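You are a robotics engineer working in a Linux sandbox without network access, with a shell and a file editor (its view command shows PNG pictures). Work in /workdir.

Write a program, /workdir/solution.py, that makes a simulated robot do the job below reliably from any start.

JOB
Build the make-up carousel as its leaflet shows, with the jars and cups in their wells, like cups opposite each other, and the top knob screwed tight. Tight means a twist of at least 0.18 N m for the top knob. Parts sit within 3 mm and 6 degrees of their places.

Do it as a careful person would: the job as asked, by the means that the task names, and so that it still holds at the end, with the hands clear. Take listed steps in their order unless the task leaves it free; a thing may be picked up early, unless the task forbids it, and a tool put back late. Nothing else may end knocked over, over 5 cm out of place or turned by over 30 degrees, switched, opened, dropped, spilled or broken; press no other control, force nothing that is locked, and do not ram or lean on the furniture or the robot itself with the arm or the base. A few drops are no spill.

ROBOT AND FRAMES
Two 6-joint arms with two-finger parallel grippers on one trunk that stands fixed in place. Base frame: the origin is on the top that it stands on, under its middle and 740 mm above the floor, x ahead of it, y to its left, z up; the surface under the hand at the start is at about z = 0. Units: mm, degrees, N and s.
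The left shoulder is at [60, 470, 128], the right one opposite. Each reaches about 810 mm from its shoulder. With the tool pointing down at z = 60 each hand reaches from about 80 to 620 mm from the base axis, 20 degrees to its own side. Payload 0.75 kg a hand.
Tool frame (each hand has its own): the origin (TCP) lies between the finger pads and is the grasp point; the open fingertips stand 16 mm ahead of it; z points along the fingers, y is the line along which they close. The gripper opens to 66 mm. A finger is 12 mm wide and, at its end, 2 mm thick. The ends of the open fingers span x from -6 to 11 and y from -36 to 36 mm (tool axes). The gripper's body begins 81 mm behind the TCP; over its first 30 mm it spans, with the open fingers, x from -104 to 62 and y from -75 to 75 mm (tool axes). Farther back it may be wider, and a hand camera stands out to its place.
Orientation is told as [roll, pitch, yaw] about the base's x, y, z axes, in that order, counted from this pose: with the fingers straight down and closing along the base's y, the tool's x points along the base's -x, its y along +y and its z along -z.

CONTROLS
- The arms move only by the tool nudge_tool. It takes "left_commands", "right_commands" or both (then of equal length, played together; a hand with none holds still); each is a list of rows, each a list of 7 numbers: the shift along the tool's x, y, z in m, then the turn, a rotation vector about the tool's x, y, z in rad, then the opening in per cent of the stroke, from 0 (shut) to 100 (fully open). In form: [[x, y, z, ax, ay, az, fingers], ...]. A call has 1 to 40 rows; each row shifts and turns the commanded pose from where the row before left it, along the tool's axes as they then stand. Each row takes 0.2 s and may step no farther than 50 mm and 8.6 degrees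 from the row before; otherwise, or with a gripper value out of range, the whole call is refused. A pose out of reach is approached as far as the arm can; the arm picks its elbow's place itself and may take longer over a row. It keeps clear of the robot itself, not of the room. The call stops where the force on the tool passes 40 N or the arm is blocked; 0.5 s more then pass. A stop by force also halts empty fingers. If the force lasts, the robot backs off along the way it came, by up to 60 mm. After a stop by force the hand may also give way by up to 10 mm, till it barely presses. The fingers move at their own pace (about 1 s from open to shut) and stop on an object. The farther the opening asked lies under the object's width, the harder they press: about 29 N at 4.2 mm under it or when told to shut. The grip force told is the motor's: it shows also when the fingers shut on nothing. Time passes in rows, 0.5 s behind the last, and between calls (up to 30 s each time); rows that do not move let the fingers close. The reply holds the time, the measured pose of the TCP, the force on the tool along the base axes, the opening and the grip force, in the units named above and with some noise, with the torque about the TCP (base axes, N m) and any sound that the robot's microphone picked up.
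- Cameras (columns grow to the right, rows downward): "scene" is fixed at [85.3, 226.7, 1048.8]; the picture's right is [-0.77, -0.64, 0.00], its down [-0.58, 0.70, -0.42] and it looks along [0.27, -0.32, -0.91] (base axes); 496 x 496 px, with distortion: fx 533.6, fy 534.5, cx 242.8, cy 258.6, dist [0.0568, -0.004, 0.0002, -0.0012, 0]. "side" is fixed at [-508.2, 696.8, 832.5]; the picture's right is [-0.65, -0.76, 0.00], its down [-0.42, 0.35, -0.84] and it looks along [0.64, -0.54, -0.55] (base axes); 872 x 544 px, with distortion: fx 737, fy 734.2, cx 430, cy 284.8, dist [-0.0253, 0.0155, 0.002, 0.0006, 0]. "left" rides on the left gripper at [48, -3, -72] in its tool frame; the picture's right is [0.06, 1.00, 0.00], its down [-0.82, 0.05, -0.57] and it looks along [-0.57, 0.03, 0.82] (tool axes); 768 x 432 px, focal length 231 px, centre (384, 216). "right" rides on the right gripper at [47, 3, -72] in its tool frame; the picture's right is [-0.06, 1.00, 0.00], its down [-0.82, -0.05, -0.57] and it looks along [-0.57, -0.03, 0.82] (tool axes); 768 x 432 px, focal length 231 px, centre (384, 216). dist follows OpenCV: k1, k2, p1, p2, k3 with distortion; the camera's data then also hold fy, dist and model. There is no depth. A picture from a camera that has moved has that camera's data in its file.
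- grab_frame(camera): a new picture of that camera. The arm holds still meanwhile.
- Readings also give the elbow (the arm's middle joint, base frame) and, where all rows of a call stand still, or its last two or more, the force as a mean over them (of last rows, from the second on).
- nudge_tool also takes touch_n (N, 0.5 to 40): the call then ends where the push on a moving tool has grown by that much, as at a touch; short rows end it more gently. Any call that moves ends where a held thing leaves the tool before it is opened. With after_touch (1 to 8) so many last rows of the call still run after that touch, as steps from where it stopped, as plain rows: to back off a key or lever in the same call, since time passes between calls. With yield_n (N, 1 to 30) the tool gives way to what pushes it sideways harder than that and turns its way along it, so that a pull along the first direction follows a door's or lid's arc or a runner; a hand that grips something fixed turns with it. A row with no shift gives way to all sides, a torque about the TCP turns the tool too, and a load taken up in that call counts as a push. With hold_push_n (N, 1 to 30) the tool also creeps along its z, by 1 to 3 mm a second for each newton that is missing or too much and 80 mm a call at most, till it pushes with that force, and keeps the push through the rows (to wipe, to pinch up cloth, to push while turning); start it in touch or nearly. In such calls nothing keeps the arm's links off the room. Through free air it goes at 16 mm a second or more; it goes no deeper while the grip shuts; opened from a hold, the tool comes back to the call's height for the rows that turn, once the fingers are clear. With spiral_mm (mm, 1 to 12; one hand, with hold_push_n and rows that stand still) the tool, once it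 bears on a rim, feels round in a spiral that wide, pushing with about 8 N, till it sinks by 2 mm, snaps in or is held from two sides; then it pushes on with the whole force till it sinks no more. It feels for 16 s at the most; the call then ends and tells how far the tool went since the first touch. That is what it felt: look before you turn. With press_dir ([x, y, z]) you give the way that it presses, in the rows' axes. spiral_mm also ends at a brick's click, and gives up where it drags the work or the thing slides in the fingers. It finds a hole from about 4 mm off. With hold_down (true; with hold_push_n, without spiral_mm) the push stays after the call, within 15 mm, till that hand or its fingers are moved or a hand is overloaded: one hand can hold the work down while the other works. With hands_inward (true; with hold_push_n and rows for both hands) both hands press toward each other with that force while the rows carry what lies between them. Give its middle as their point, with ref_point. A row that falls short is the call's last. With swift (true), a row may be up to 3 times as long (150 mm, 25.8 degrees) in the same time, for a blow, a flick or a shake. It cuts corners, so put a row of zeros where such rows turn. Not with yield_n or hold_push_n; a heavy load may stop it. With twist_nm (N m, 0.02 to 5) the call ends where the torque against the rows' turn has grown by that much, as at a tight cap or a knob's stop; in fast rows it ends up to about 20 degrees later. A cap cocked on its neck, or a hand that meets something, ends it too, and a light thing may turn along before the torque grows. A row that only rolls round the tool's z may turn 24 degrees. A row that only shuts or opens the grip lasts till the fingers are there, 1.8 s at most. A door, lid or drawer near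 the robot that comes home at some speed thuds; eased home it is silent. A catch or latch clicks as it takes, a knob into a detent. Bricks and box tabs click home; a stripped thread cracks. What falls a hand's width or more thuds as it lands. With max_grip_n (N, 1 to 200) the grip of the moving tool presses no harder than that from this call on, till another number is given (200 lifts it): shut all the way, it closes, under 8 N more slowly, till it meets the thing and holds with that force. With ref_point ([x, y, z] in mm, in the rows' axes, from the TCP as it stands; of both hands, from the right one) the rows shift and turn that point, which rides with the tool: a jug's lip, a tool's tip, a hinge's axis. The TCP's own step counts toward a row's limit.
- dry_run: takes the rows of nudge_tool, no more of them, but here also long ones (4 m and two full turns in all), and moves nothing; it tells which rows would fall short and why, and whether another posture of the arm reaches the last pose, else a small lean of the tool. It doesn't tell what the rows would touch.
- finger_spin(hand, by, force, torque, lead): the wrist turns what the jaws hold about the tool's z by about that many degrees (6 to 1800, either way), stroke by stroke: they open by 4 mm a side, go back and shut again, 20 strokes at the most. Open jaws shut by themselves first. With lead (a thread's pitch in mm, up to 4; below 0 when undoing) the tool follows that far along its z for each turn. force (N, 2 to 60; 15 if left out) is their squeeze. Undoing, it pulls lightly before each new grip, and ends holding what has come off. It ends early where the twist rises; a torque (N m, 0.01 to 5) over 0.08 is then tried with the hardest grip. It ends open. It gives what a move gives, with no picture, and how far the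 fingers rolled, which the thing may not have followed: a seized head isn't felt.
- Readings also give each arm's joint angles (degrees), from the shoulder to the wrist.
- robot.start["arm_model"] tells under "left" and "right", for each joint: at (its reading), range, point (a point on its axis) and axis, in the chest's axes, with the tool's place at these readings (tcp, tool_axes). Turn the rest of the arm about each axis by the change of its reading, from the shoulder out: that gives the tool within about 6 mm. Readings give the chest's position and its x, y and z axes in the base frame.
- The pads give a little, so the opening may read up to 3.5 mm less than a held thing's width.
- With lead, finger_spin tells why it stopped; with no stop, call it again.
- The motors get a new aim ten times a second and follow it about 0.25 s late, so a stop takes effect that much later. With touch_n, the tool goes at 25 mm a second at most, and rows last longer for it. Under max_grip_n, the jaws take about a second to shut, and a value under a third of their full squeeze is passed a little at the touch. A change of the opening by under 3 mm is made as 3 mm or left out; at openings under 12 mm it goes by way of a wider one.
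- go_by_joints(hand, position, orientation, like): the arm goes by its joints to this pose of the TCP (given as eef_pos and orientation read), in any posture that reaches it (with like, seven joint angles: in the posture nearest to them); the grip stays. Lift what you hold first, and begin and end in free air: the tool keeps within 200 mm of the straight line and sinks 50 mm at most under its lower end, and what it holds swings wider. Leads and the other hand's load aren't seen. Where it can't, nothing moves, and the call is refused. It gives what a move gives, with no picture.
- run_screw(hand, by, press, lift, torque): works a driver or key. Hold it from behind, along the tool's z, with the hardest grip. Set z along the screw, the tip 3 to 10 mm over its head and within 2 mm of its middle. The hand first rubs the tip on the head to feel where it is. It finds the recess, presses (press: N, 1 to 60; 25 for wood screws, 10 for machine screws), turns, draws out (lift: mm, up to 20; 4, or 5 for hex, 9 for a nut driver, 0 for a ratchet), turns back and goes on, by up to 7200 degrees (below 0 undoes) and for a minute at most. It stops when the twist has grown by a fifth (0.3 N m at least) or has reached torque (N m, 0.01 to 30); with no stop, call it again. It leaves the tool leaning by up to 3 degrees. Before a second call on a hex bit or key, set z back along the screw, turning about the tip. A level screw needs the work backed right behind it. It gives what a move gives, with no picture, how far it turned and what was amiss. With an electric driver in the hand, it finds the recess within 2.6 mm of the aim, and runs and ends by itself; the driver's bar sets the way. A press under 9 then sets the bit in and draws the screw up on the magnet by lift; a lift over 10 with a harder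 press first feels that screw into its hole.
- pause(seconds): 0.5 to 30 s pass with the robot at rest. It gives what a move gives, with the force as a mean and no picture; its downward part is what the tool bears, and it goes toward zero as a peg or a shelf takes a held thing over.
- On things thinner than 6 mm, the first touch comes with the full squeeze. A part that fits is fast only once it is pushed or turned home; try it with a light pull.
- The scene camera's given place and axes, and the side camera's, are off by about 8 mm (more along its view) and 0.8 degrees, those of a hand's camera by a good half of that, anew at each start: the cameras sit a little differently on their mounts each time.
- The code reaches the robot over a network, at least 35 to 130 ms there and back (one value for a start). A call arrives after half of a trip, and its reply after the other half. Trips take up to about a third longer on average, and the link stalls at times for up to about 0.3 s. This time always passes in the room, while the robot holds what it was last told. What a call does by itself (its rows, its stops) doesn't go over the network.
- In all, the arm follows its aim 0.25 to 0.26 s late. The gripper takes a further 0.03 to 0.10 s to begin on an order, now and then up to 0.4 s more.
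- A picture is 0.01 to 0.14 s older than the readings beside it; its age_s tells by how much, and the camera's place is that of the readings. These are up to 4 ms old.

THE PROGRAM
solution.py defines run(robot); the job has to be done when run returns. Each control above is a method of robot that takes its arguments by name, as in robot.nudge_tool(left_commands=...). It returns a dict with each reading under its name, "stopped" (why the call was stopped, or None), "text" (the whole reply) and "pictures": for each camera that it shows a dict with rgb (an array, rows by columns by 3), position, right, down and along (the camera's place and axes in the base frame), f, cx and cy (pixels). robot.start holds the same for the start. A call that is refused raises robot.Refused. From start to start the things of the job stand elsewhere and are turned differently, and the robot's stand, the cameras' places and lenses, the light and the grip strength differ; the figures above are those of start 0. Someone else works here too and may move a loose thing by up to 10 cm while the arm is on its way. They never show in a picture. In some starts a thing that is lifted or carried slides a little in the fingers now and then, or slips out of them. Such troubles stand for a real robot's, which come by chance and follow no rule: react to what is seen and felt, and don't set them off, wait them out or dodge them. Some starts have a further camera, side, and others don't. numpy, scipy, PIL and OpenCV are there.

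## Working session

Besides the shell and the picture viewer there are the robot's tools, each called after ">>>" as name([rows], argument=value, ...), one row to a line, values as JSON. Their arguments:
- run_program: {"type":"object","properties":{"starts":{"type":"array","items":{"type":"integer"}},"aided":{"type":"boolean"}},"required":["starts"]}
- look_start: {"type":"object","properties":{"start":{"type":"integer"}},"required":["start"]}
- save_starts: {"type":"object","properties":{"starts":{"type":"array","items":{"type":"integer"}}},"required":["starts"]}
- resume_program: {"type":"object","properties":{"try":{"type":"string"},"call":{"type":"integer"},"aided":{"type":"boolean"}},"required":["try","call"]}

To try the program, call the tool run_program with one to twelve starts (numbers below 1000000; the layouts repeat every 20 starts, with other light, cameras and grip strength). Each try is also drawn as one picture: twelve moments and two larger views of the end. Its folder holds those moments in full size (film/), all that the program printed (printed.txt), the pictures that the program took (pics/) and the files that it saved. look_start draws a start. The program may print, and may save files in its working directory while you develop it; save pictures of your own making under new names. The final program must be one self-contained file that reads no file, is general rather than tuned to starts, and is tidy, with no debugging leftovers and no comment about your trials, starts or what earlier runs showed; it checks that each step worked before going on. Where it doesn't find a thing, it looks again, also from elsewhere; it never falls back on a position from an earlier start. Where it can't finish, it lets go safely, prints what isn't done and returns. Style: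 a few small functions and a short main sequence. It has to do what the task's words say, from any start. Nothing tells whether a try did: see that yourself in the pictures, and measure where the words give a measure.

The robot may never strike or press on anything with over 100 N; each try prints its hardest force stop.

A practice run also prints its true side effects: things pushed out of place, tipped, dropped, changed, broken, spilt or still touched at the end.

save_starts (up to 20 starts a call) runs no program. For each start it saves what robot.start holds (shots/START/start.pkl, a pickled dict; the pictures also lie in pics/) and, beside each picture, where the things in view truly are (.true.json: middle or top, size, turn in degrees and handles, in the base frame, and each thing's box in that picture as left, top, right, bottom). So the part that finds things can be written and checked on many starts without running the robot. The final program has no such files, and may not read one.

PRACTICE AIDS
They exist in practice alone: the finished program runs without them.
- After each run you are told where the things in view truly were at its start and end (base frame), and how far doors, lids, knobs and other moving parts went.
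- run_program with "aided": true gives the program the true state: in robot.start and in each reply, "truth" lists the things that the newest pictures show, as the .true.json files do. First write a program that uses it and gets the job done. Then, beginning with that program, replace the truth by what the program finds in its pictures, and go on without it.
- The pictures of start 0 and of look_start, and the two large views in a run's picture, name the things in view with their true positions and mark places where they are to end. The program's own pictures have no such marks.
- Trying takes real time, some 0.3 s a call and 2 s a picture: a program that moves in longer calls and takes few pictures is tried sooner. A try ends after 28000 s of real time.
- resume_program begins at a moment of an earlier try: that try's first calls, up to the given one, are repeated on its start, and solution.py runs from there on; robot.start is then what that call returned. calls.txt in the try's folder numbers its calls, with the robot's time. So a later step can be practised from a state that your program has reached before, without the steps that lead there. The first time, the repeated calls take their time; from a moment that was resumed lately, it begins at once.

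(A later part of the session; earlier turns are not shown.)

>>> run_program(starts=[124,125,126,127,128,129,130,131,132,133,134,135])

```text
start 124: the program ran to its end; ended at 1838 s after 914 calls; force stops 0; side effects: none; picture: runs/042_start124/film.png
truly, at the start (base frame, mm): carousel foot middle [421.0, 31.0, 91.0], turned -62.0 degrees; bearing ring middle [374.0, 409.0, 13.0], turned 50.0 degrees; spacer sleeve middle [479.0, 405.0, 16.0], turned 176.0 degrees; collar middle [272.0, 77.0, 13.0], turned -90.0 degrees; large tier middle [425.0, 240.0, 39.0], turned -90.0 degrees; small tier middle [440.0, -185.0, 29.0], turned -90.0 degrees; divider middle [365.0, -335.0, 31.0], turned -90.0 degrees; powder jar middle [278.0, 18.0, 23.0], turned 16.0 degrees; tall cup middle [314.0, -133.0, 27.0], turned -13.0 degrees; divider middle [410.0, -335.0, 31.0], turned -90.0 degrees; powder jar middle [280.0, 210.0, 23.0], turned -90.0 degrees; low cup middle [297.0, -229.0, 21.0], turned 174.0 degrees; divider middle [455.0, -335.0, 31.0], turned -90.0 degrees; powder jar middle [280.0, 275.0, 23.0], turned -90.0 degrees; tall cup middle [119.0, -328.0, 19.0], turned 101.0 degrees; divider middle [500.0, -335.0, 31.0], turned -90.0 degrees
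truly, at the end (base frame, mm): carousel foot middle [166.0, -3.0, 83.0], turned -171.0 degrees; bearing ring middle [167.0, -3.0, 19.0], turned -113.0 degrees; spacer sleeve middle [167.0, -3.0, 94.0], turned 21.0 degrees; collar middle [167.0, -3.0, 148.0], turned -47.0 degrees; large tier middle [167.0, -4.0, 55.0], turned -155.0 degrees; small tier middle [167.0, -3.0, 123.0], turned -67.0 degrees; divider middle [187.0, -48.0, 48.0], turned 115.0 degrees; powder jar middle [115.0, 15.0, 42.0], turned 152.0 degrees; tall cup middle [182.0, 37.0, 125.0], turned -6.0 degrees; divider middle [122.0, -24.0, 48.0], turned -156.0 degrees; powder jar middle [147.0, -55.0, 42.0], turned 56.0 degrees; low cup middle [127.0, 12.0, 119.0], turned -68.0 degrees; divider middle [147.0, 41.0, 48.0], turned 115.0 degrees; powder jar middle [187.0, 49.0, 42.0], turned 20.0 degrees; tall cup middle [151.0, -42.0, 125.0], turned -94.0 degrees; divider middle [212.0, 17.0, 48.0], turned 25.0 degrees
0.0 0.1 -0.0] 0.90 0.99
   settle 2 [0.1 0.1 0.2]
   grip 28.20 27.50
 stroke 0.70 176.62 ft 0.08
   sight #766 [0.0 0.2 -0.5 0.1 0.1 -0.0] 0.88 1.00
   settle 2 [0.2 0.9 0.8]
   grip 28.80 26.70
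 stroke 0.66 176.07 ft 0.08
   sight #784 [-0.1 0.4 -0.4 0.0 0.1 0.0] 0.88 1.00
   settle 2 [0.2 -0.1 1.7]
   grip 28.20 26.80
 stroke 0.63 175.67 ft 0.06
   sight #802 [-0.2 -0.4 -0.7 0.0 0.1 0.0] 0.91 1.00
   settle 5 [0.1 -0.1 1.2]
   grip 28.80 26.90
 stroke 0.75 174.92 ft 0.07
   sight #823 [-0.0 0.7 -0.5 0.1 0.2 0.0] 0.90 1.00
   settle 2 [0.6 0.4 2.1]
   grip 28.20 27.10
 stroke 0.79 174.43 ft 0.07
   sight #841 [0.0 0.3 -0.4 0.0 0.1 0.0] 0.87 1.00
   settle 2 [-0.3 -0.5 1.6]
   grip 28.80 27.30
 stroke 0.75 174.02 ft 0.07
   sight #859 [-0.1 0.2 -0.9 0.0 0.1 0.0] 0.89 1.00
   settle 2 [0.1 -0.3 2.3]
   grip 28.20 27.30
 stroke 0.63 173.17 ft 0.10
   sight #877 [0.2 -0.1 -0.4 0.1 0.1 0.0] 0.89 1.00
   settle 2 [-0.2 0.1 -0.6]
   grip 28.80 26.80
 stroke 0.77 172.76 ft 0.07
   sight #895 [-0.2 0.2 -0.4 0.1 0.1 0.0] 0.92 1.00
   settle 2 [0.6 -0.6 1.4]
   grip 28.50 27.40
 stroke 2.44 172.35 ft 0.31
   sight #909 [0.2 0.2 -0.2 0.1 0.1 0.0] 0.89 1.00
The carousel is built and its knob is tight.



................................................................................................................................................................................................................................................................................................................................................................................................................................................................................................................................................................................................................................................................................................................................................................................................................................................................................................................................................................................................................................................................................................................................................................................................................................................
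SUMMARY t 1837.9 cpu 112 steps 20
222#97 held foot [-2.1 -0.9 -2.5 -0.4 1.7 0.1] 0.86

start 125: the program ran to its end; ended at 1904 s after 960 calls; force stops 0; side effects: none; picture: runs/042_start125/film.png
truly, at the start (base frame, mm): carousel foot middle [425.0, -93.0, 91.0], turned 158.0 degrees; bearing ring middle [170.0, 192.0, 5.0], turned 73.0 degrees; spacer sleeve middle [473.0, 285.0, 16.0], turned -26.0 degrees; collar middle [272.0, -23.0, 13.0], turned -90.0 degrees; large tier middle [425.0, 140.0, 39.0], turned -90.0 degrees; small tier middle [440.0, -285.0, 29.0], turned -90.0 degrees; divider middle [365.0, -435.0, 31.0], turned -90.0 degrees; powder jar middle [280.0, 45.0, 23.0], turned -90.0 degrees; tall cup middle [290.0, -215.0, 27.0], turned -90.0 degrees; divider middle [410.0, -435.0, 31.0], turned -90.0 degrees; powder jar middle [280.0, 110.0, 23.0], turned -90.0 degrees; low cup middle [299.0, -84.0, 21.0], turned -116.0 degrees; divider middle [455.0, -435.0, 31.0], turned -90.0 degrees; powder jar middle [280.0, 175.0, 23.0], turned -90.0 degrees; tall cup middle [164.0, -383.0, 19.0], turned -68.0 degrees; divider middle [500.0, -435.0, 31.0], turned -90.0 degrees
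truly, at the end (base frame, mm): carousel foot middle [158.0, 4.0, 83.0], turned 115.0 degrees; bearing ring middle [158.0, 4.0, 19.0], turned 33.0 degrees; spacer sleeve middle [158.0, 3.0, 94.0], turned -75.0 degrees; collar middle [158.0, 3.0, 148.0], turned -99.0 degrees; large tier middle [158.0, 3.0, 55.0], turned -179.0 degrees; small tier middle [158.0, 4.0, 123.0], turned 3.0 degrees; divider middle [159.0, -47.0, 48.0], turned 91.0 degrees; powder jar middle [118.0, 42.0, 42.0], turned 47.0 degrees; tall cup middle [126.0, 34.0, 125.0], turned 8.0 degrees; divider middle [208.0, 4.0, 48.0], turned -179.0 degrees; powder jar middle [120.0, -37.0, 42.0], turned -164.0 degrees; low cup middle [187.0, 37.0, 119.0], turned -129.0 degrees; divider middle [157.0, 54.0, 48.0], turned -89.0 degrees; powder jar middle [198.0, -35.0, 42.0], turned -74.0 degrees; tall cup middle [189.0, -25.0, 125.0], turned -154.0 degrees; divider middle [107.0, 3.0, 48.0], turned -179.0 degrees
.00
   settle 2 [0.2 0.0 3.4]
   grip 28.20 33.10
 stroke 0.68 177.02 ft 0.06
   sight #813 [-0.2 0.1 -0.4 -0.0 0.0 -0.0] 0.95 1.00
   settle 2 [0.8 -0.1 2.5]
   grip 28.80 33.20
 stroke 0.72 176.62 ft 0.08
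   sight #831 [0.1 0.2 -0.8 -0.0 -0.0 0.0] 0.94 1.00
   settle 2 [0.5 -0.5 1.2]
   grip 28.20 33.50
 stroke 0.65 175.83 ft 0.06
   sight #849 [0.1 -0.1 -0.5 -0.0 0.0 -0.0] 0.93 1.00
   settle 2 [0.5 -0.2 4.2]
   grip 28.80 33.40
 stroke 0.70 175.38 ft 0.07
   sight #867 [-0.0 -0.0 -0.7 -0.0 0.0 0.0] 0.91 1.00
   settle 2 [-0.1 0.0 2.2]
   grip 28.20 33.20
 stroke 0.56 174.70 ft 0.07
   sight #885 [-0.1 0.2 -0.3 -0.0 0.0 0.0] 0.95 1.00
   settle 2 [0.4 0.6 1.2]
   grip 28.80 32.50
 stroke 0.72 174.35 ft 0.08
   sight #903 [-0.1 0.2 -0.5 -0.0 0.1 -0.0] 0.94 1.00
   settle 2 [0.4 -0.1 2.2]
   grip 28.20 33.00
 stroke 0.66 173.86 ft 0.07
   sight #921 [0.2 0.2 -0.6 -0.0 0.0 0.0] 0.96 1.00
   settle 5 [-0.4 -0.2 0.8]
   grip 28.80 32.90
 stroke 0.76 173.24 ft 0.09
   sight #942 [-0.2 0.0 -0.7 0.0 0.1 0.0] 0.94 1.00
   settle 2 [0.7 -0.4 4.4]
   grip 28.50 33.00
 stroke 2.73 172.52 ft 0.34
   sight #955 [0.4 -0.3 -0.2 0.0 0.0 0.0] 0.98 1.00
The carousel is built and its knob is tight.



................................................................................................................................................................................................................................................................................................................................................................................................................................................................................................................................................................................................................................................................................................................................................................................................................................................................................................................................................................................................................................................................................................................................................................................................................................................
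SUMMARY t 1903.9 cpu 148 steps 20
248#116 insert bearing ring: the carousel is no longer there

start 126: the program ran to its end; ended at 2072 s after 1016 calls; force stops 0; side effects: none; picture: runs/042_start126/film.png
truly, at the start (base frame, mm): carousel foot middle [429.0, 36.0, 91.0], turned 161.0 degrees; bearing ring middle [179.0, 290.0, 5.0], turned -30.0 degrees; spacer sleeve middle [471.0, 404.0, 16.0], turned 115.0 degrees; collar middle [275.0, 93.0, 13.0], turned 138.0 degrees; large tier middle [425.0, 240.0, 39.0], turned -90.0 degrees; small tier middle [440.0, -185.0, 29.0], turned -90.0 degrees; divider middle [365.0, -335.0, 31.0], turned -90.0 degrees; powder jar middle [280.0, 145.0, 23.0], turned -90.0 degrees; tall cup middle [290.0, -115.0, 27.0], turned -90.0 degrees; divider middle [410.0, -335.0, 31.0], turned -90.0 degrees; powder jar middle [271.0, 206.0, 23.0], turned 85.0 degrees; low cup middle [321.0, -191.0, 21.0], turned -38.0 degrees; divider middle [455.0, -335.0, 31.0], turned -90.0 degrees; powder jar middle [280.0, 275.0, 23.0], turned -90.0 degrees; tall cup middle [234.0, -268.0, 24.0], turned 117.0 degrees; divider middle [500.0, -335.0, 31.0], turned -90.0 degrees
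truly, at the end (base frame, mm): carousel foot middle [168.0, -5.0, 83.0], turned 54.0 degrees; bearing ring middle [168.0, -5.0, 19.0], turned 173.0 degrees; spacer sleeve middle [168.0, -6.0, 94.0], turned -70.0 degrees; collar middle [167.0, -5.0, 148.0], turned 14.0 degrees; large tier middle [168.0, -5.0, 55.0], turned -94.0 degrees; small tier middle [167.0, -5.0, 123.0], turned -3.0 degrees; divider middle [164.0, -54.0, 48.0], turned 86.0 degrees; powder jar middle [126.0, -41.0, 42.0], turned -168.0 degrees; tall cup middle [199.0, 23.0, 125.0], turned -108.0 degrees; divider middle [217.0, -8.0, 48.0], turned 176.0 degrees; powder jar middle [204.0, -46.0, 42.0], turned -64.0 degrees; low cup middle [139.0, 27.0, 119.0], turned 53.0 degrees; divider middle [171.0, 44.0, 48.0], turned -94.0 degrees; powder jar middle [209.0, 31.0, 42.0], turned -9.0 degrees; tall cup middle [135.0, -33.0, 125.0], turned 157.0 degrees; divider middle [118.0, -2.0, 48.0], turned 176.0 degrees
 0.0 -0.3 0.0 0.0 0.0] 0.90 1.00
   settle 2 [-0.0 -0.4 1.4]
   grip 28.90 31.90
 stroke 0.66 176.51 ft 0.08
   sight #890 [0.0 -0.4 -1.0 0.0 0.0 0.0] 0.92 1.00
   settle 2 [-0.3 -0.2 2.5]
   grip 28.40 31.60
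 stroke 0.66 175.47 ft 0.08
   sight #908 [-0.1 -0.1 -0.2 -0.0 0.0 -0.0] 0.94 1.00
   settle 2 [-0.5 0.4 1.4]
   grip 28.90 32.10
 stroke 0.71 175.24 ft 0.10
   sight #926 [0.1 -0.3 -0.7 -0.0 0.0 0.0] 0.90 0.99
   settle 2 [0.1 -0.8 3.7]
   grip 28.40 31.60
 stroke 0.59 174.54 ft 0.07
   sight #944 [-0.2 -0.3 -0.6 -0.0 0.0 -0.0] 0.92 1.00
   settle 2 [-0.4 -0.1 3.3]
   grip 28.90 31.80
 stroke 0.65 173.90 ft 0.06
   sight #962 [0.0 -0.2 -0.4 -0.1 -0.0 0.0] 0.93 1.00
   settle 2 [-0.4 0.3 2.9]
   grip 28.40 31.80
 stroke 0.59 173.47 ft 0.07
   sight #980 [-0.1 -0.4 -0.8 -0.1 0.0 0.0] 0.89 1.00
   settle 2 [-0.3 -1.0 1.8]
   grip 28.90 31.80
 stroke 0.60 172.68 ft 0.09
   sight #998 [0.0 -0.5 -0.4 -0.1 0.0 -0.0] 0.91 1.00
   settle 2 [-0.6 0.2 0.6]
   grip 28.10 31.90
 stroke 2.66 172.23 ft 0.37
   sight #1011 [0.6 -0.3 -0.0 -0.0 0.1 -0.0] 0.92 1.00
The carousel is built and its knob is tight.



................................................................................................................................................................................................................................................................................................................................................................................................................................................................................................................................................................................................................................................................................................................................................................................................................................................................................................................................................................................................................................................................................................................................................................................................................................................
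SUMMARY t 2072.1 cpu 213 steps 20
227#98 set down: the foot has slipped
399#179 pick large tier: the large tier is no longer there
1504#721 rearrange top knob [274.1 -46.2 8.0] 0.00

start 127: the program ran to its end; ended at 2029 s after 1007 calls; force stops 0; side effects: none; picture: runs/042_start127/film.png
truly, at the start (base frame, mm): carousel foot middle [418.0, 33.0, 91.0], turned -165.0 degrees; bearing ring middle [359.0, 388.0, 13.0], turned -109.0 degrees; spacer sleeve middle [423.0, 421.0, 16.0], turned -46.0 degrees; collar middle [282.0, 44.0, 13.0], turned 157.0 degrees; large tier middle [425.0, 240.0, 39.0], turned -90.0 degrees; small tier middle [440.0, -185.0, 29.0], turned -90.0 degrees; divider middle [365.0, -335.0, 31.0], turned -90.0 degrees; powder jar middle [280.0, 145.0, 23.0], turned -90.0 degrees; tall cup middle [332.0, -123.0, 27.0], turned -125.0 degrees; divider middle [410.0, -335.0, 31.0], turned -90.0 degrees; powder jar middle [280.0, 210.0, 23.0], turned -90.0 degrees; low cup middle [290.0, -183.0, 21.0], turned -90.0 degrees; divider middle [455.0, -335.0, 31.0], turned -90.0 degrees; powder jar middle [280.0, 275.0, 23.0], turned -90.0 degrees; tall cup middle [210.0, -334.0, 17.0], turned -97.0 degrees; divider middle [500.0, -335.0, 31.0], turned -90.0 degrees
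truly, at the end (base frame, mm): carousel foot middle [163.0, -3.0, 83.0], turned 87.0 degrees; bearing ring middle [163.0, -3.0, 19.0], turned 171.0 degrees; spacer sleeve middle [163.0, -3.0, 94.0], turned 25.0 degrees; collar middle [162.0, -4.0, 148.0], turned 30.0 degrees; large tier middle [163.0, -3.0, 55.0], turned 120.0 degrees; small tier middle [162.0, -4.0, 123.0], turned -59.0 degrees; divider middle [189.0, -47.0, 48.0], turned 121.0 degrees; powder jar middle [110.0, 11.0, 42.0], turned 136.0 degrees; tall cup middle [173.0, 38.0, 125.0], turned -110.0 degrees; divider middle [119.0, -29.0, 48.0], turned -149.0 degrees; powder jar middle [150.0, -57.0, 42.0], turned 78.0 degrees; low cup middle [204.0, -14.0, 119.0], turned -166.0 degrees; divider middle [206.0, 22.0, 48.0], turned -149.0 degrees; powder jar middle [177.0, 51.0, 42.0], turned 24.0 degrees; tall cup middle [152.0, -45.0, 125.0], turned -88.0 degrees; divider middle [137.0, 41.0, 48.0], turned -59.0 degrees
0.3 -0.5 0.1 0.1 0.0] 0.95 1.00
   settle 5 [-0.1 0.6 2.4]
   grip 28.40 33.20
 stroke 0.73 175.04 ft 0.08
   sight #910 [0.1 0.0 -0.6 0.1 0.1 -0.0] 0.93 1.00
   settle 2 [-0.1 -0.0 0.9]
   grip 28.90 32.80
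 stroke 0.61 174.43 ft 0.09
   sight #928 [-0.0 -0.7 -0.5 0.1 0.0 -0.0] 0.92 1.00
   settle 2 [-0.3 -0.1 1.7]
   grip 28.40 33.10
 stroke 0.57 173.89 ft 0.08
   sight #946 [0.0 -0.1 -0.7 0.0 0.1 -0.0] 0.92 1.00
   settle 3 [0.1 0.1 1.6]
   grip 28.90 33.10
 stroke 0.65 173.24 ft 0.07
   sight #965 [0.3 -0.4 -0.6 -0.0 0.0 0.0] 0.90 1.00
   settle 4 [-0.7 0.2 1.6]
   grip 28.10 32.60
 stroke 0.55 172.59 ft 0.08
   sight #985 [0.1 -0.3 -0.3 0.0 0.0 -0.0] 0.92 1.00
   settle 3 [-0.0 0.3 0.8]
   grip 28.90 32.80
 stroke 2.46 172.27 ft 0.33
   sight #1002 [0.3 -0.0 -0.2 0.0 0.1 -0.0] 0.83 1.00
The carousel is built and its knob is tight.



................................................................................................................................................................................................................................................................................................................................................................................................................................................................................................................................................................................................................................................................................................................................................................................................................................................................................................................................................................................................................................................................................................................................................................................................................................................
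SUMMARY t 2028.7 cpu 181 steps 20
426#197 held divider [-0.3 -2.1 -3.8 -2.6 0.5 -0.0] 0.97
721#337 pick powder jar: the left arm was stopped: stopped in row 7 (left hand): the held thing left the tool; the commanded pose is no
1012#482 held powder jar [2.4 -0.1 -1.3 0.1 -4.3 0.0] 0.79
1183#575 rearrange tall cup [227.0 -339.1 16.0] 90.83
1236#595 rearrange tall cup [373.3 -44.7 25.9] 91.27
1480#715 held collar [-2.1 -2.1 -3.7 -4.3 3.7 0.0] 0.79

start 128: the program ran to its end; ended at 1917 s after 942 calls; force stops 0; side effects: none; picture: runs/042_start128/film.png
truly, at the start (base frame, mm): carousel foot middle [437.0, -33.0, 91.0], turned -96.0 degrees; bearing ring middle [350.0, 340.0, 13.0], turned -90.0 degrees; spacer sleeve middle [478.0, 368.0, 16.0], turned -95.0 degrees; collar middle [272.0, 27.0, 13.0], turned -90.0 degrees; large tier middle [425.0, 190.0, 39.0], turned -90.0 degrees; small tier middle [440.0, -235.0, 29.0], turned -90.0 degrees; divider middle [365.0, -385.0, 31.0], turned -90.0 degrees; powder jar middle [295.0, 83.0, 23.0], turned -163.0 degrees; tall cup middle [281.0, -125.0, 27.0], turned -177.0 degrees; divider middle [410.0, -385.0, 31.0], turned -90.0 degrees; powder jar middle [280.0, 160.0, 23.0], turned -90.0 degrees; low cup middle [298.0, -215.0, 21.0], turned 171.0 degrees; divider middle [455.0, -385.0, 31.0], turned -90.0 degrees; powder jar middle [280.0, 225.0, 23.0], turned -90.0 degrees; tall cup middle [299.0, -437.0, 27.0], turned 67.0 degrees; divider middle [500.0, -385.0, 31.0], turned -90.0 degrees
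truly, at the end (base frame, mm): carousel foot middle [159.0, 8.0, 83.0], turned -147.0 degrees; bearing ring middle [158.0, 8.0, 19.0], turned 125.0 degrees; spacer sleeve middle [159.0, 7.0, 94.0], turned 113.0 degrees; collar middle [159.0, 8.0, 148.0], turned 74.0 degrees; large tier middle [158.0, 8.0, 55.0], turned 90.0 degrees; small tier middle [158.0, 8.0, 123.0], turned -88.0 degrees; divider middle [109.0, 8.0, 48.0], turned 0.0 degrees; powder jar middle [119.0, 47.0, 42.0], turned 33.0 degrees; tall cup middle [187.0, 39.0, 125.0], turned 171.0 degrees; divider middle [158.0, -42.0, 48.0], turned 90.0 degrees; powder jar middle [197.0, 47.0, 42.0], turned 16.0 degrees; low cup middle [126.0, 37.0, 119.0], turned -92.0 degrees; divider middle [207.0, 8.0, 48.0], turned -180.0 degrees; powder jar middle [119.0, -32.0, 42.0], turned 179.0 degrees; tall cup middle [129.0, -23.0, 125.0], turned 115.0 degrees; divider middle [158.0, 57.0, 48.0], turned 90.0 degrees
ft 0.06
   sight #771 [0.0 0.5 -0.4 0.0 -0.0 0.0] 0.93 1.00
   settle 8 [0.5 -0.1 3.5]
   grip 28.40 33.30
 stroke 0.57 176.32 ft 0.10
   sight #795 [-0.2 0.4 -0.5 0.0 0.0 0.0] 0.92 1.00
   settle 5 [0.5 0.7 5.8]
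   grip 28.80 32.90
 stroke 0.58 175.78 ft 0.07
   sight #816 [-0.0 1.9 -0.6 0.1 0.1 -0.0] 0.94 1.00
   settle 5 [0.6 -0.7 -0.6]
   grip 28.10 33.40
 stroke 0.66 175.23 ft 0.07
   sight #837 [0.1 0.6 -0.6 0.0 0.0 0.0] 0.94 1.00
   settle 2 [0.8 -0.5 -2.5]
   grip 28.80 33.10
 stroke 0.54 174.61 ft 0.06
   sight #855 [-0.0 0.2 -0.5 0.1 0.1 -0.0] 0.90 1.00
   settle 3 [-0.1 -0.4 -1.0]
   grip 28.10 33.10
 stroke 0.52 174.12 ft 0.09
   sight #874 [0.0 0.2 -0.5 0.1 0.1 -0.0] 0.93 1.00
   settle 3 [-0.4 0.4 0.9]
   grip 28.80 33.20
 stroke 0.75 173.62 ft 0.06
   sight #893 [-0.5 0.2 -0.7 0.1 0.1 0.0] 0.94 1.00
   settle 8 [0.3 -0.3 1.6]
   grip 28.10 32.90
 stroke 0.94 172.87 ft 0.06
   sight #920 [-0.1 0.2 -0.6 0.0 0.1 -0.0] 0.92 1.00
   settle 2 [0.5 -0.8 1.7]
   grip 29.20 32.70
 stroke 2.53 172.24 ft 0.37
   sight #937 [0.4 0.0 -0.3 0.1 -0.0 0.0] 0.95 1.00
The carousel is built and its knob is tight.



................................................................................................................................................................................................................................................................................................................................................................................................................................................................................................................................................................................................................................................................................................................................................................................................................................................................................................................................................................................................................................................................................................................................................................................................................................................
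SUMMARY t 1917.1 cpu 120 steps 20
853#398 held powder jar [1.2 -1.0 -4.3 -1.4 -1.5 0.0] 0.96
977#457 powder jar x2
1266#607 held low cup [1.0 -1.1 -4.7 0.5 0.2 0.0] 0.87

start 129: the program ran to its end; ended at 1857 s after 920 calls; force stops 0; side effects: none; picture: runs/042_start129/film.png
truly, at the start (base frame, mm): carousel foot middle [450.0, 2.0, 91.0], turned -89.0 degrees; bearing ring middle [130.0, 223.0, 5.0], turned -97.0 degrees; spacer sleeve middle [440.0, 390.0, 16.0], turned -90.0 degrees; collar middle [331.0, 84.0, 13.0], turned 19.0 degrees; large tier middle [425.0, 240.0, 39.0], turned -90.0 degrees; small tier middle [397.0, -193.0, 29.0], turned 172.0 degrees; divider middle [365.0, -335.0, 31.0], turned -90.0 degrees; powder jar middle [273.0, -47.0, 23.0], turned -12.0 degrees; tall cup middle [290.0, -115.0, 27.0], turned -90.0 degrees; divider middle [410.0, -335.0, 31.0], turned -90.0 degrees; powder jar middle [280.0, 210.0, 23.0], turned -90.0 degrees; low cup middle [285.0, -196.0, 21.0], turned -160.0 degrees; divider middle [455.0, -335.0, 31.0], turned -90.0 degrees; powder jar middle [280.0, 275.0, 23.0], turned -90.0 degrees; tall cup middle [286.0, -362.0, 27.0], turned 51.0 degrees; divider middle [500.0, -335.0, 31.0], turned -90.0 degrees
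truly, at the end (base frame, mm): carousel foot middle [158.0, 2.0, 83.0], turned -37.0 degrees; bearing ring middle [157.0, 2.0, 19.0], turned -97.0 degrees; spacer sleeve middle [158.0, 2.0, 94.0], turned -160.0 degrees; collar middle [158.0, 2.0, 148.0], turned -69.0 degrees; large tier middle [158.0, 2.0, 55.0], turned 9.0 degrees; small tier middle [158.0, 2.0, 123.0], turned -168.0 degrees; divider middle [206.0, 10.0, 48.0], turned -171.0 degrees; powder jar middle [125.0, -43.0, 42.0], turned -98.0 degrees; tall cup middle [181.0, 38.0, 125.0], turned -92.0 degrees; divider middle [150.0, 50.0, 48.0], turned -81.0 degrees; powder jar middle [113.0, 34.0, 42.0], turned 115.0 degrees; low cup middle [122.0, 25.0, 119.0], turned -53.0 degrees; divider middle [109.0, -6.0, 48.0], turned 9.0 degrees; powder jar middle [202.0, -32.0, 42.0], turned -85.0 degrees; tall cup middle [135.0, -33.0, 125.0], turned 89.0 degrees; divider middle [165.0, -47.0, 48.0], turned -81.0 degrees
77.15 ft 0.07
   sight #743 [0.0 0.1 -0.7 0.1 0.0 0.0] 0.94 1.00
   settle 2 [-0.1 0.4 5.0]
   grip 28.20 33.40
 stroke 0.65 176.40 ft 0.09
   sight #761 [0.2 0.2 -0.6 0.1 0.0 0.0] 0.92 1.00
   settle 2 [0.2 -0.4 4.1]
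   grip 29.00 32.60
 stroke 0.78 175.82 ft 0.09
   sight #779 [-0.0 -0.0 -0.4 0.1 -0.0 -0.0] 0.91 1.00
   settle 2 [-0.0 -0.2 3.9]
   grip 28.20 32.70
 stroke 0.62 175.40 ft 0.09
   sight #797 [-0.1 -0.2 -0.7 0.1 -0.0 0.0] 0.90 1.00
   settle 2 [-0.3 -0.2 5.5]
   grip 29.00 32.70
 stroke 0.70 174.66 ft 0.07
   sight #815 [0.2 0.2 -0.5 0.1 -0.0 -0.0] 0.92 1.00
   settle 2 [0.1 0.1 5.6]
   grip 28.20 32.70
 stroke 0.85 174.12 ft 0.10
   sight #847 [-0.0 0.1 -0.4 0.1 -0.0 -0.0] 0.89 1.00
   settle 2 [-0.5 -0.0 2.8]
   grip 29.00 33.30
 stroke 0.70 173.73 ft 0.07
   sight #865 [-0.1 -0.0 -0.8 0.1 0.0 0.0] 0.88 1.00
   settle 2 [0.3 0.2 3.1]
   grip 28.20 33.00
 stroke 0.80 172.90 ft 0.07
   sight #883 [0.0 0.3 -0.5 0.0 0.0 -0.0] 0.89 1.00
   settle 2 [0.2 -0.1 3.7]
   grip 29.00 32.90
 stroke 0.74 172.41 ft 0.08
   sight #901 [0.1 0.3 -0.7 0.1 0.0 -0.0] 0.92 1.00
   settle 2 [0.5 0.5 3.4]
   grip 28.20 32.90
 stroke 2.43 171.74 ft 0.33
   sight #915 [-0.2 0.1 -0.2 0.1 0.1 0.0] 0.91 1.00
The carousel is built and its knob is tight.



................................................................................................................................................................................................................................................................................................................................................................................................................................................................................................................................................................................................................................................................................................................................................................................................................................................................................................................................................................................................................................................................................................................................................................................................................................................
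SUMMARY t 1857.1 cpu 111 steps 20

start 130: the program ran to its end; ended at 2052 s after 1017 calls; force stops 0; side effects: none; picture: runs/042_start130/film.png
truly, at the start (base frame, mm): carousel foot middle [390.0, 15.0, 91.0], turned -90.0 degrees; bearing ring middle [129.0, 243.0, 5.0], turned 57.0 degrees; spacer sleeve middle [383.0, 432.0, 16.0], turned 101.0 degrees; collar middle [326.0, -130.0, 13.0], turned 170.0 degrees; large tier middle [425.0, 240.0, 39.0], turned -90.0 degrees; small tier middle [433.0, -204.0, 29.0], turned 6.0 degrees; divider middle [365.0, -335.0, 31.0], turned -90.0 degrees; powder jar middle [280.0, 145.0, 23.0], turned -90.0 degrees; tall cup middle [273.0, -239.0, 27.0], turned -135.0 degrees; divider middle [410.0, -335.0, 31.0], turned -90.0 degrees; powder jar middle [280.0, 210.0, 23.0], turned -90.0 degrees; low cup middle [290.0, -183.0, 21.0], turned -90.0 degrees; divider middle [455.0, -335.0, 31.0], turned -90.0 degrees; powder jar middle [280.0, 275.0, 23.0], turned -90.0 degrees; tall cup middle [171.0, -301.0, 19.0], turned -88.0 degrees; divider middle [500.0, -335.0, 31.0], turned -90.0 degrees
truly, at the end (base frame, mm): carousel foot middle [165.0, 10.0, 83.0], turned 164.0 degrees; bearing ring middle [165.0, 10.0, 19.0], turned 148.0 degrees; spacer sleeve middle [166.0, 10.0, 94.0], turned 30.0 degrees; collar middle [165.0, 9.0, 148.0], turned -159.0 degrees; large tier middle [165.0, 9.0, 55.0], turned -11.0 degrees; small tier middle [165.0, 10.0, 123.0], turned -11.0 degrees; divider middle [175.0, 58.0, 48.0], turned -101.0 degrees; powder jar middle [211.0, 40.0, 42.0], turned -134.0 degrees; tall cup middle [200.0, 34.0, 125.0], turned -141.0 degrees; divider middle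 [216.0, -1.0, 48.0], turned -11.0 degrees; powder jar middle [197.0, -37.0, 42.0], turned -105.0 degrees; low cup middle [141.0, 46.0, 119.0], turned -4.0 degrees; divider middle [117.0, 18.0, 48.0], turned -11.0 degrees; powder jar middle [119.0, -23.0, 42.0], turned 164.0 degrees; tall cup middle [130.0, -13.0, 125.0], turned -114.0 degrees; divider middle [156.0, -40.0, 48.0], turned -101.0 degrees
6
   sight #896 [-0.1 -0.5 -0.6 -0.0 -0.0 0.0] 0.91 1.00
   settle 4 [-0.3 -0.5 1.6]
   grip 27.90 32.60
 stroke 0.54 174.18 ft 0.06
   sight #916 [0.5 0.5 -0.4 -0.0 -0.0 0.0] 0.90 1.00
   settle 2 [-0.5 0.3 2.8]
   grip 29.10 32.80
 stroke 0.49 173.79 ft 0.07
   sight #934 [-0.1 0.0 -0.7 0.0 0.0 -0.0] 0.92 1.00
   settle 4 [-0.5 -0.1 1.3]
   grip 27.90 33.30
 stroke 0.68 173.12 ft 0.06
   sight #954 [-0.3 -0.3 -0.8 0.0 -0.1 -0.0] 0.92 1.00
   settle 3 [-0.9 0.0 1.2]
   grip 28.80 33.20
 stroke 0.57 172.33 ft 0.07
   sight #973 [0.1 -0.2 -0.2 -0.1 -0.0 -0.0] 0.90 1.00
   settle 3 [-0.3 0.3 4.9]
   grip 28.20 33.10
 stroke 0.52 172.10 ft 0.09
   sight #992 [-0.1 -0.3 -0.6 0.0 -0.0 0.0] 0.85 1.00
   settle 4 [-0.4 -0.5 4.1]
   grip 28.80 32.80
 stroke 2.32 171.50 ft 0.34
   sight #1012 [-0.1 0.4 -0.4 -0.1 0.1 -0.0] 0.91 1.00
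The carousel is built and its knob is tight.



................................................................................................................................................................................................................................................................................................................................................................................................................................................................................................................................................................................................................................................................................................................................................................................................................................................................................................................................................................................................................................................................................................................................................................................................................................................
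SUMMARY t 2051.7 cpu 150 steps 20
851#398 held powder jar [-0.5 0.9 -5.3 0.6 0.2 -0.0] 0.90
970#456 pick small tier: the right arm was stopped: stopped in row 7 (right hand): the held thing left the tool; the commanded pose is 
1058#512 pick small tier: the right arm was stopped: stopped in row 5 (right hand): the held thing left the tool; the commanded pose is 
1436#701 rearrange top knob [269.1 -47.6 8.0] 0.00

start 131: the program ran to its end; ended at 1997 s after 1016 calls; force stops 0; side effects: none; picture: runs/042_start131/film.png
truly, at the start (base frame, mm): carousel foot middle [390.0, 15.0, 91.0], turned -90.0 degrees; bearing ring middle [163.0, 337.0, 5.0], turned 121.0 degrees; spacer sleeve middle [424.0, 425.0, 16.0], turned -66.0 degrees; collar middle [272.0, 77.0, 13.0], turned -90.0 degrees; large tier middle [425.0, 240.0, 39.0], turned -90.0 degrees; small tier middle [440.0, -185.0, 29.0], turned -90.0 degrees; divider middle [365.0, -335.0, 31.0], turned -90.0 degrees; powder jar middle [288.0, 280.0, 23.0], turned -85.0 degrees; tall cup middle [289.0, -125.0, 27.0], turned -115.0 degrees; divider middle [410.0, -335.0, 31.0], turned -90.0 degrees; powder jar middle [275.0, 186.0, 23.0], turned -15.0 degrees; low cup middle [277.0, -214.0, 21.0], turned 10.0 degrees; divider middle [455.0, -335.0, 31.0], turned -90.0 degrees; powder jar middle [368.0, 117.0, 23.0], turned 12.0 degrees; tall cup middle [297.0, -364.0, 27.0], turned -40.0 degrees; divider middle [500.0, -335.0, 31.0], turned -90.0 degrees
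truly, at the end (base frame, mm): carousel foot middle [163.0, -1.0, 83.0], turned 166.0 degrees; bearing ring middle [163.0, -1.0, 19.0], turned -180.0 degrees; spacer sleeve middle [163.0, -1.0, 94.0], turned 154.0 degrees; collar middle [163.0, -1.0, 148.0], turned -36.0 degrees; large tier middle [164.0, -2.0, 55.0], turned -58.0 degrees; small tier middle [163.0, -1.0, 123.0], turned -55.0 degrees; divider middle [190.0, -43.0, 48.0], turned 122.0 degrees; powder jar middle [175.0, 52.0, 42.0], turned 35.0 degrees; tall cup middle [171.0, 41.0, 125.0], turned -95.0 degrees; divider middle [122.0, -28.0, 48.0], turned -148.0 degrees; powder jar middle [110.0, 11.0, 42.0], turned -166.0 degrees; low cup middle [205.0, -8.0, 119.0], turned -43.0 degrees; divider middle [205.0, 24.0, 48.0], turned -148.0 degrees; powder jar middle [151.0, -55.0, 42.0], turned 126.0 degrees; tall cup middle [155.0, -42.0, 125.0], turned 20.0 degrees; divider middle [137.0, 40.0, 48.0], turned 122.0 degrees
e 2 [-0.8 0.1 -4.1]
   grip 27.90 33.30
 stroke 0.84 177.42 ft 0.07
   sight #846 [-0.5 0.7 -0.6 -0.0 0.1 0.0] 0.95 1.00
   settle 2 [0.6 -0.5 2.2]
   grip 29.10 32.70
 stroke 0.66 176.84 ft 0.06
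   sight #864 [0.1 -0.0 -0.7 0.0 0.1 0.0] 0.96 1.00
   settle 2 [0.4 -0.4 2.3]
   grip 28.10 33.30
 stroke 0.70 176.18 ft 0.07
   sight #882 [-0.1 0.1 -0.6 0.0 0.1 0.0] 0.96 1.00
   settle 2 [0.2 -0.0 0.1]
   grip 28.90 32.90
 stroke 0.71 175.56 ft 0.07
   sight #900 [-0.0 0.5 -0.6 0.0 0.1 0.0] 0.93 1.00
   settle 2 [0.2 0.7 0.8]
   grip 27.90 33.00
 stroke 0.86 174.96 ft 0.08
   sight #946 [-0.1 0.3 -0.4 0.0 0.0 -0.0] 0.94 1.00
   settle 2 [0.3 -0.3 1.7]
   grip 29.10 32.70
 stroke 0.69 174.55 ft 0.06
   sight #964 [-0.1 0.3 -0.6 0.0 0.1 0.0] 0.91 1.00
   settle 2 [0.1 0.4 2.6]
   grip 28.10 33.00
 stroke 0.76 173.98 ft 0.06
   sight #982 [-0.1 0.1 -0.5 0.0 0.0 0.0] 0.93 1.00
   settle 2 [0.4 -0.4 0.1]
   grip 28.90 32.50
 stroke 0.88 173.44 ft 0.11
   sight #1000 [0.2 -0.0 -0.7 0.0 0.1 0.0] 0.90 0.99
   settle 2 [-0.6 0.2 2.2]
   grip 28.10 32.90
 stroke 2.40 172.71 ft 0.31
   sight #1011 [-0.3 -0.1 -0.1 0.1 0.1 -0.0] 0.93 1.00
The carousel is built and its knob is tight.



................................................................................................................................................................................................................................................................................................................................................................................................................................................................................................................................................................................................................................................................................................................................................................................................................................................................................................................................................................................................................................................................................................................................................................................................................................................
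SUMMARY t 1997.0 cpu 147 steps 20
1033#491 spacer sleeve x6
1374#666 rearrange top knob [272.2 -48.4 8.0] 0.00

start 132: the program ran to its end; ended at 1901 s after 914 calls; force stops 0; side effects: none; picture: runs/042_start132/film.png
truly, at the start (base frame, mm): carousel foot middle [390.0, 15.0, 91.0], turned -90.0 degrees; bearing ring middle [350.0, 390.0, 13.0], turned -90.0 degrees; spacer sleeve middle [455.0, 416.0, 16.0], turned 8.0 degrees; collar middle [334.0, -122.0, 13.0], turned -49.0 degrees; large tier middle [425.0, 240.0, 39.0], turned -90.0 degrees; small tier middle [440.0, -185.0, 29.0], turned -90.0 degrees; divider middle [365.0, -335.0, 31.0], turned -90.0 degrees; powder jar middle [273.0, 119.0, 23.0], turned -87.0 degrees; tall cup middle [280.0, -109.0, 27.0], turned -117.0 degrees; divider middle [410.0, -335.0, 31.0], turned -90.0 degrees; powder jar middle [280.0, 210.0, 23.0], turned -90.0 degrees; low cup middle [322.0, -270.0, 21.0], turned -92.0 degrees; divider middle [455.0, -335.0, 31.0], turned -90.0 degrees; powder jar middle [288.0, 263.0, 23.0], turned -46.0 degrees; tall cup middle [108.0, -307.0, 19.0], turned 19.0 degrees; divider middle [500.0, -335.0, 31.0], turned -90.0 degrees
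truly, at the end (base frame, mm): carousel foot middle [159.0, 2.0, 83.0], turned 165.0 degrees; bearing ring middle [159.0, 3.0, 19.0], turned 116.0 degrees; spacer sleeve middle [159.0, 2.0, 94.0], turned -142.0 degrees; collar middle [158.0, 3.0, 148.0], turned -35.0 degrees; large tier middle [158.0, 2.0, 55.0], turned -150.0 degrees; small tier middle [159.0, 3.0, 123.0], turned -59.0 degrees; divider middle [183.0, -41.0, 48.0], turned 120.0 degrees; powder jar middle [105.0, 16.0, 42.0], turned 139.0 degrees; tall cup middle [149.0, -40.0, 125.0], turned -80.0 degrees; divider middle [116.0, -23.0, 48.0], turned -150.0 degrees; powder jar middle [144.0, -52.0, 42.0], turned 66.0 degrees; low cup middle [200.0, -8.0, 119.0], turned -144.0 degrees; divider middle [134.0, 45.0, 48.0], turned 120.0 degrees; powder jar middle [173.0, 56.0, 42.0], turned 69.0 degrees; tall cup middle [170.0, 44.0, 125.0], turned -125.0 degrees; divider middle [201.0, 27.0, 48.0], turned 30.0 degrees
.00
   settle 2 [0.1 0.9 -1.1]
   grip 28.00 32.90
 stroke 0.47 176.94 ft 0.06
   sight #768 [0.0 -0.1 -0.5 -0.0 0.1 0.0] 0.93 1.00
   settle 2 [-0.3 0.2 -0.4]
   grip 28.80 33.10
 stroke 0.54 176.47 ft 0.07
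   sight #786 [-0.2 -0.2 -0.6 0.0 0.1 -0.0] 0.91 1.00
   settle 3 [-0.4 0.1 0.7]
   grip 28.00 33.10
 stroke 0.58 175.86 ft 0.08
   sight #805 [-0.2 -0.0 -0.7 -0.0 0.0 0.0] 0.98 1.00
   settle 2 [-0.9 -0.3 3.5]
   grip 29.00 33.20
 stroke 0.48 175.19 ft 0.07
   sight #823 [0.1 -0.3 -0.6 0.1 0.0 0.0] 0.95 1.00
   settle 2 [-0.3 -0.2 0.5]
   grip 28.00 33.20
 stroke 0.65 174.61 ft 0.06
   sight #841 [0.1 -0.2 -0.7 0.0 0.0 0.0] 0.96 1.00
   settle 2 [-1.0 -0.0 2.7]
   grip 29.00 33.10
 stroke 0.51 173.91 ft 0.09
   sight #859 [-0.1 -0.3 -0.6 -0.0 0.0 -0.0] 0.96 1.00
   settle 2 [-0.3 0.5 2.5]
   grip 28.20 32.80
 stroke 0.65 173.27 ft 0.08
   sight #877 [-0.1 0.0 -0.2 -0.0 0.0 -0.0] 0.96 1.00
   settle 2 [-0.2 0.6 2.2]
   grip 29.00 33.20
 stroke 0.72 173.08 ft 0.09
   sight #895 [0.1 0.2 -0.8 -0.0 0.1 0.0] 0.94 1.00
   settle 2 [-0.5 0.6 3.8]
   grip 28.20 32.60
 stroke 2.42 172.31 ft 0.34
   sight #909 [-0.3 0.1 -0.2 -0.0 -0.0 0.0] 0.93 1.00
The carousel is built and its knob is tight.



................................................................................................................................................................................................................................................................................................................................................................................................................................................................................................................................................................................................................................................................................................................................................................................................................................................................................................................................................................................................................................................................................................................................................................................................................................................
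SUMMARY t 1901.3 cpu 135 steps 20
1357#638 held collar [0.2 0.7 -2.5 -0.6 1.1 0.0] 0.86

start 133: the program ran to its end; ended at 1868 s after 907 calls; force stops 0; side effects: none; picture: runs/042_start133/film.png
truly, at the start (base frame, mm): carousel foot middle [390.0, 15.0, 91.0], turned -90.0 degrees; bearing ring middle [380.0, 387.0, 13.0], turned 110.0 degrees; spacer sleeve middle [440.0, 390.0, 16.0], turned -90.0 degrees; collar middle [282.0, 15.0, 13.0], turned 60.0 degrees; large tier middle [425.0, 240.0, 39.0], turned -90.0 degrees; small tier middle [418.0, -184.0, 29.0], turned -150.0 degrees; divider middle [365.0, -335.0, 31.0], turned -90.0 degrees; powder jar middle [280.0, 145.0, 23.0], turned -90.0 degrees; tall cup middle [290.0, -115.0, 27.0], turned -90.0 degrees; divider middle [410.0, -335.0, 31.0], turned -90.0 degrees; powder jar middle [280.0, 210.0, 23.0], turned -90.0 degrees; low cup middle [277.0, -197.0, 21.0], turned 136.0 degrees; divider middle [455.0, -335.0, 31.0], turned -90.0 degrees; powder jar middle [296.0, 264.0, 23.0], turned -162.0 degrees; tall cup middle [230.0, -362.0, 23.0], turned -100.0 degrees; divider middle [500.0, -335.0, 31.0], turned -90.0 degrees
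truly, at the end (base frame, mm): carousel foot middle [162.0, -5.0, 83.0], turned 164.0 degrees; bearing ring middle [162.0, -5.0, 19.0], turned 20.0 degrees; spacer sleeve middle [162.0, -5.0, 94.0], turned -163.0 degrees; collar middle [162.0, -5.0, 148.0], turned 126.0 degrees; large tier middle [161.0, -5.0, 55.0], turned -154.0 degrees; small tier middle [162.0, -5.0, 123.0], turned -154.0 degrees; divider middle [183.0, -50.0, 48.0], turned 116.0 degrees; powder jar middle [143.0, -57.0, 42.0], turned -139.0 degrees; tall cup middle [175.0, 35.0, 125.0], turned -78.0 degrees; divider middle [118.0, -27.0, 48.0], turned -154.0 degrees; powder jar middle [109.0, 13.0, 42.0], turned 152.0 degrees; low cup middle [202.0, -19.0, 119.0], turned 57.0 degrees; divider middle [207.0, 17.0, 48.0], turned -154.0 degrees; powder jar middle [179.0, 48.0, 42.0], turned -51.0 degrees; tall cup middle [148.0, -45.0, 125.0], turned 117.0 degrees; divider middle [139.0, 40.0, 48.0], turned -64.0 degrees
0] 0.89 1.00
   settle 2 [0.6 0.2 -1.2]
   grip 28.00 29.70
 stroke 0.73 176.54 ft 0.07
   sight #746 [-0.2 0.1 -0.7 0.2 0.1 -0.0] 0.93 1.00
   settle 2 [0.2 0.8 0.0]
   grip 28.80 28.80
 stroke 0.63 175.84 ft 0.06
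   sight #764 [-0.0 0.1 -0.6 0.2 0.1 0.0] 0.93 0.98
   settle 4 [0.1 0.8 1.0]
   grip 28.20 29.20
 stroke 0.67 175.25 ft 0.08
   sight #784 [0.0 0.0 -0.5 0.2 0.1 0.0] 0.94 1.00
   settle 3 [0.6 -0.2 3.2]
   grip 29.00 29.20
 stroke 0.76 174.77 ft 0.05
   sight #803 [0.1 -0.5 -0.8 0.2 0.1 -0.0] 0.95 1.00
   settle 6 [0.2 -0.6 1.6]
   grip 28.00 29.00
 stroke 0.70 173.92 ft 0.08
   sight #825 [-0.1 -0.6 -0.4 0.1 0.1 -0.0] 0.94 1.00
   settle 4 [0.2 0.9 1.2]
   grip 28.80 28.60
 stroke 0.70 173.48 ft 0.07
   sight #845 [-0.1 -0.3 -0.3 0.1 0.0 -0.0] 0.91 1.00
   settle 3 [-0.2 -0.3 -0.2]
   grip 28.40 29.60
 stroke 0.69 173.18 ft 0.06
   sight #864 [-0.1 -0.5 -0.9 0.1 0.1 0.0] 0.89 1.00
   settle 3 [-0.3 -0.3 1.2]
   grip 28.40 28.70
 stroke 0.74 172.30 ft 0.08
   sight #883 [1.2 -1.0 -0.2 0.1 0.0 0.0] 0.93 1.00
   settle 3 [-0.3 0.1 -0.8]
   grip 28.80 29.10
 stroke 2.56 172.06 ft 0.35
   sight #902 [0.4 0.2 -0.2 0.1 0.1 -0.0] 0.85 1.00
The carousel is built and its knob is tight.



................................................................................................................................................................................................................................................................................................................................................................................................................................................................................................................................................................................................................................................................................................................................................................................................................................................................................................................................................................................................................................................................................................................................................................................................................................................
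SUMMARY t 1868.1 cpu 120 steps 20
437#201 held divider [0.9 2.5 -0.9 1.8 -0.9 0.5] 0.98

start 134: the program ran to its end; ended at 2011 s after 1030 calls; force stops 0; side effects: none; picture: runs/042_start134/film.png
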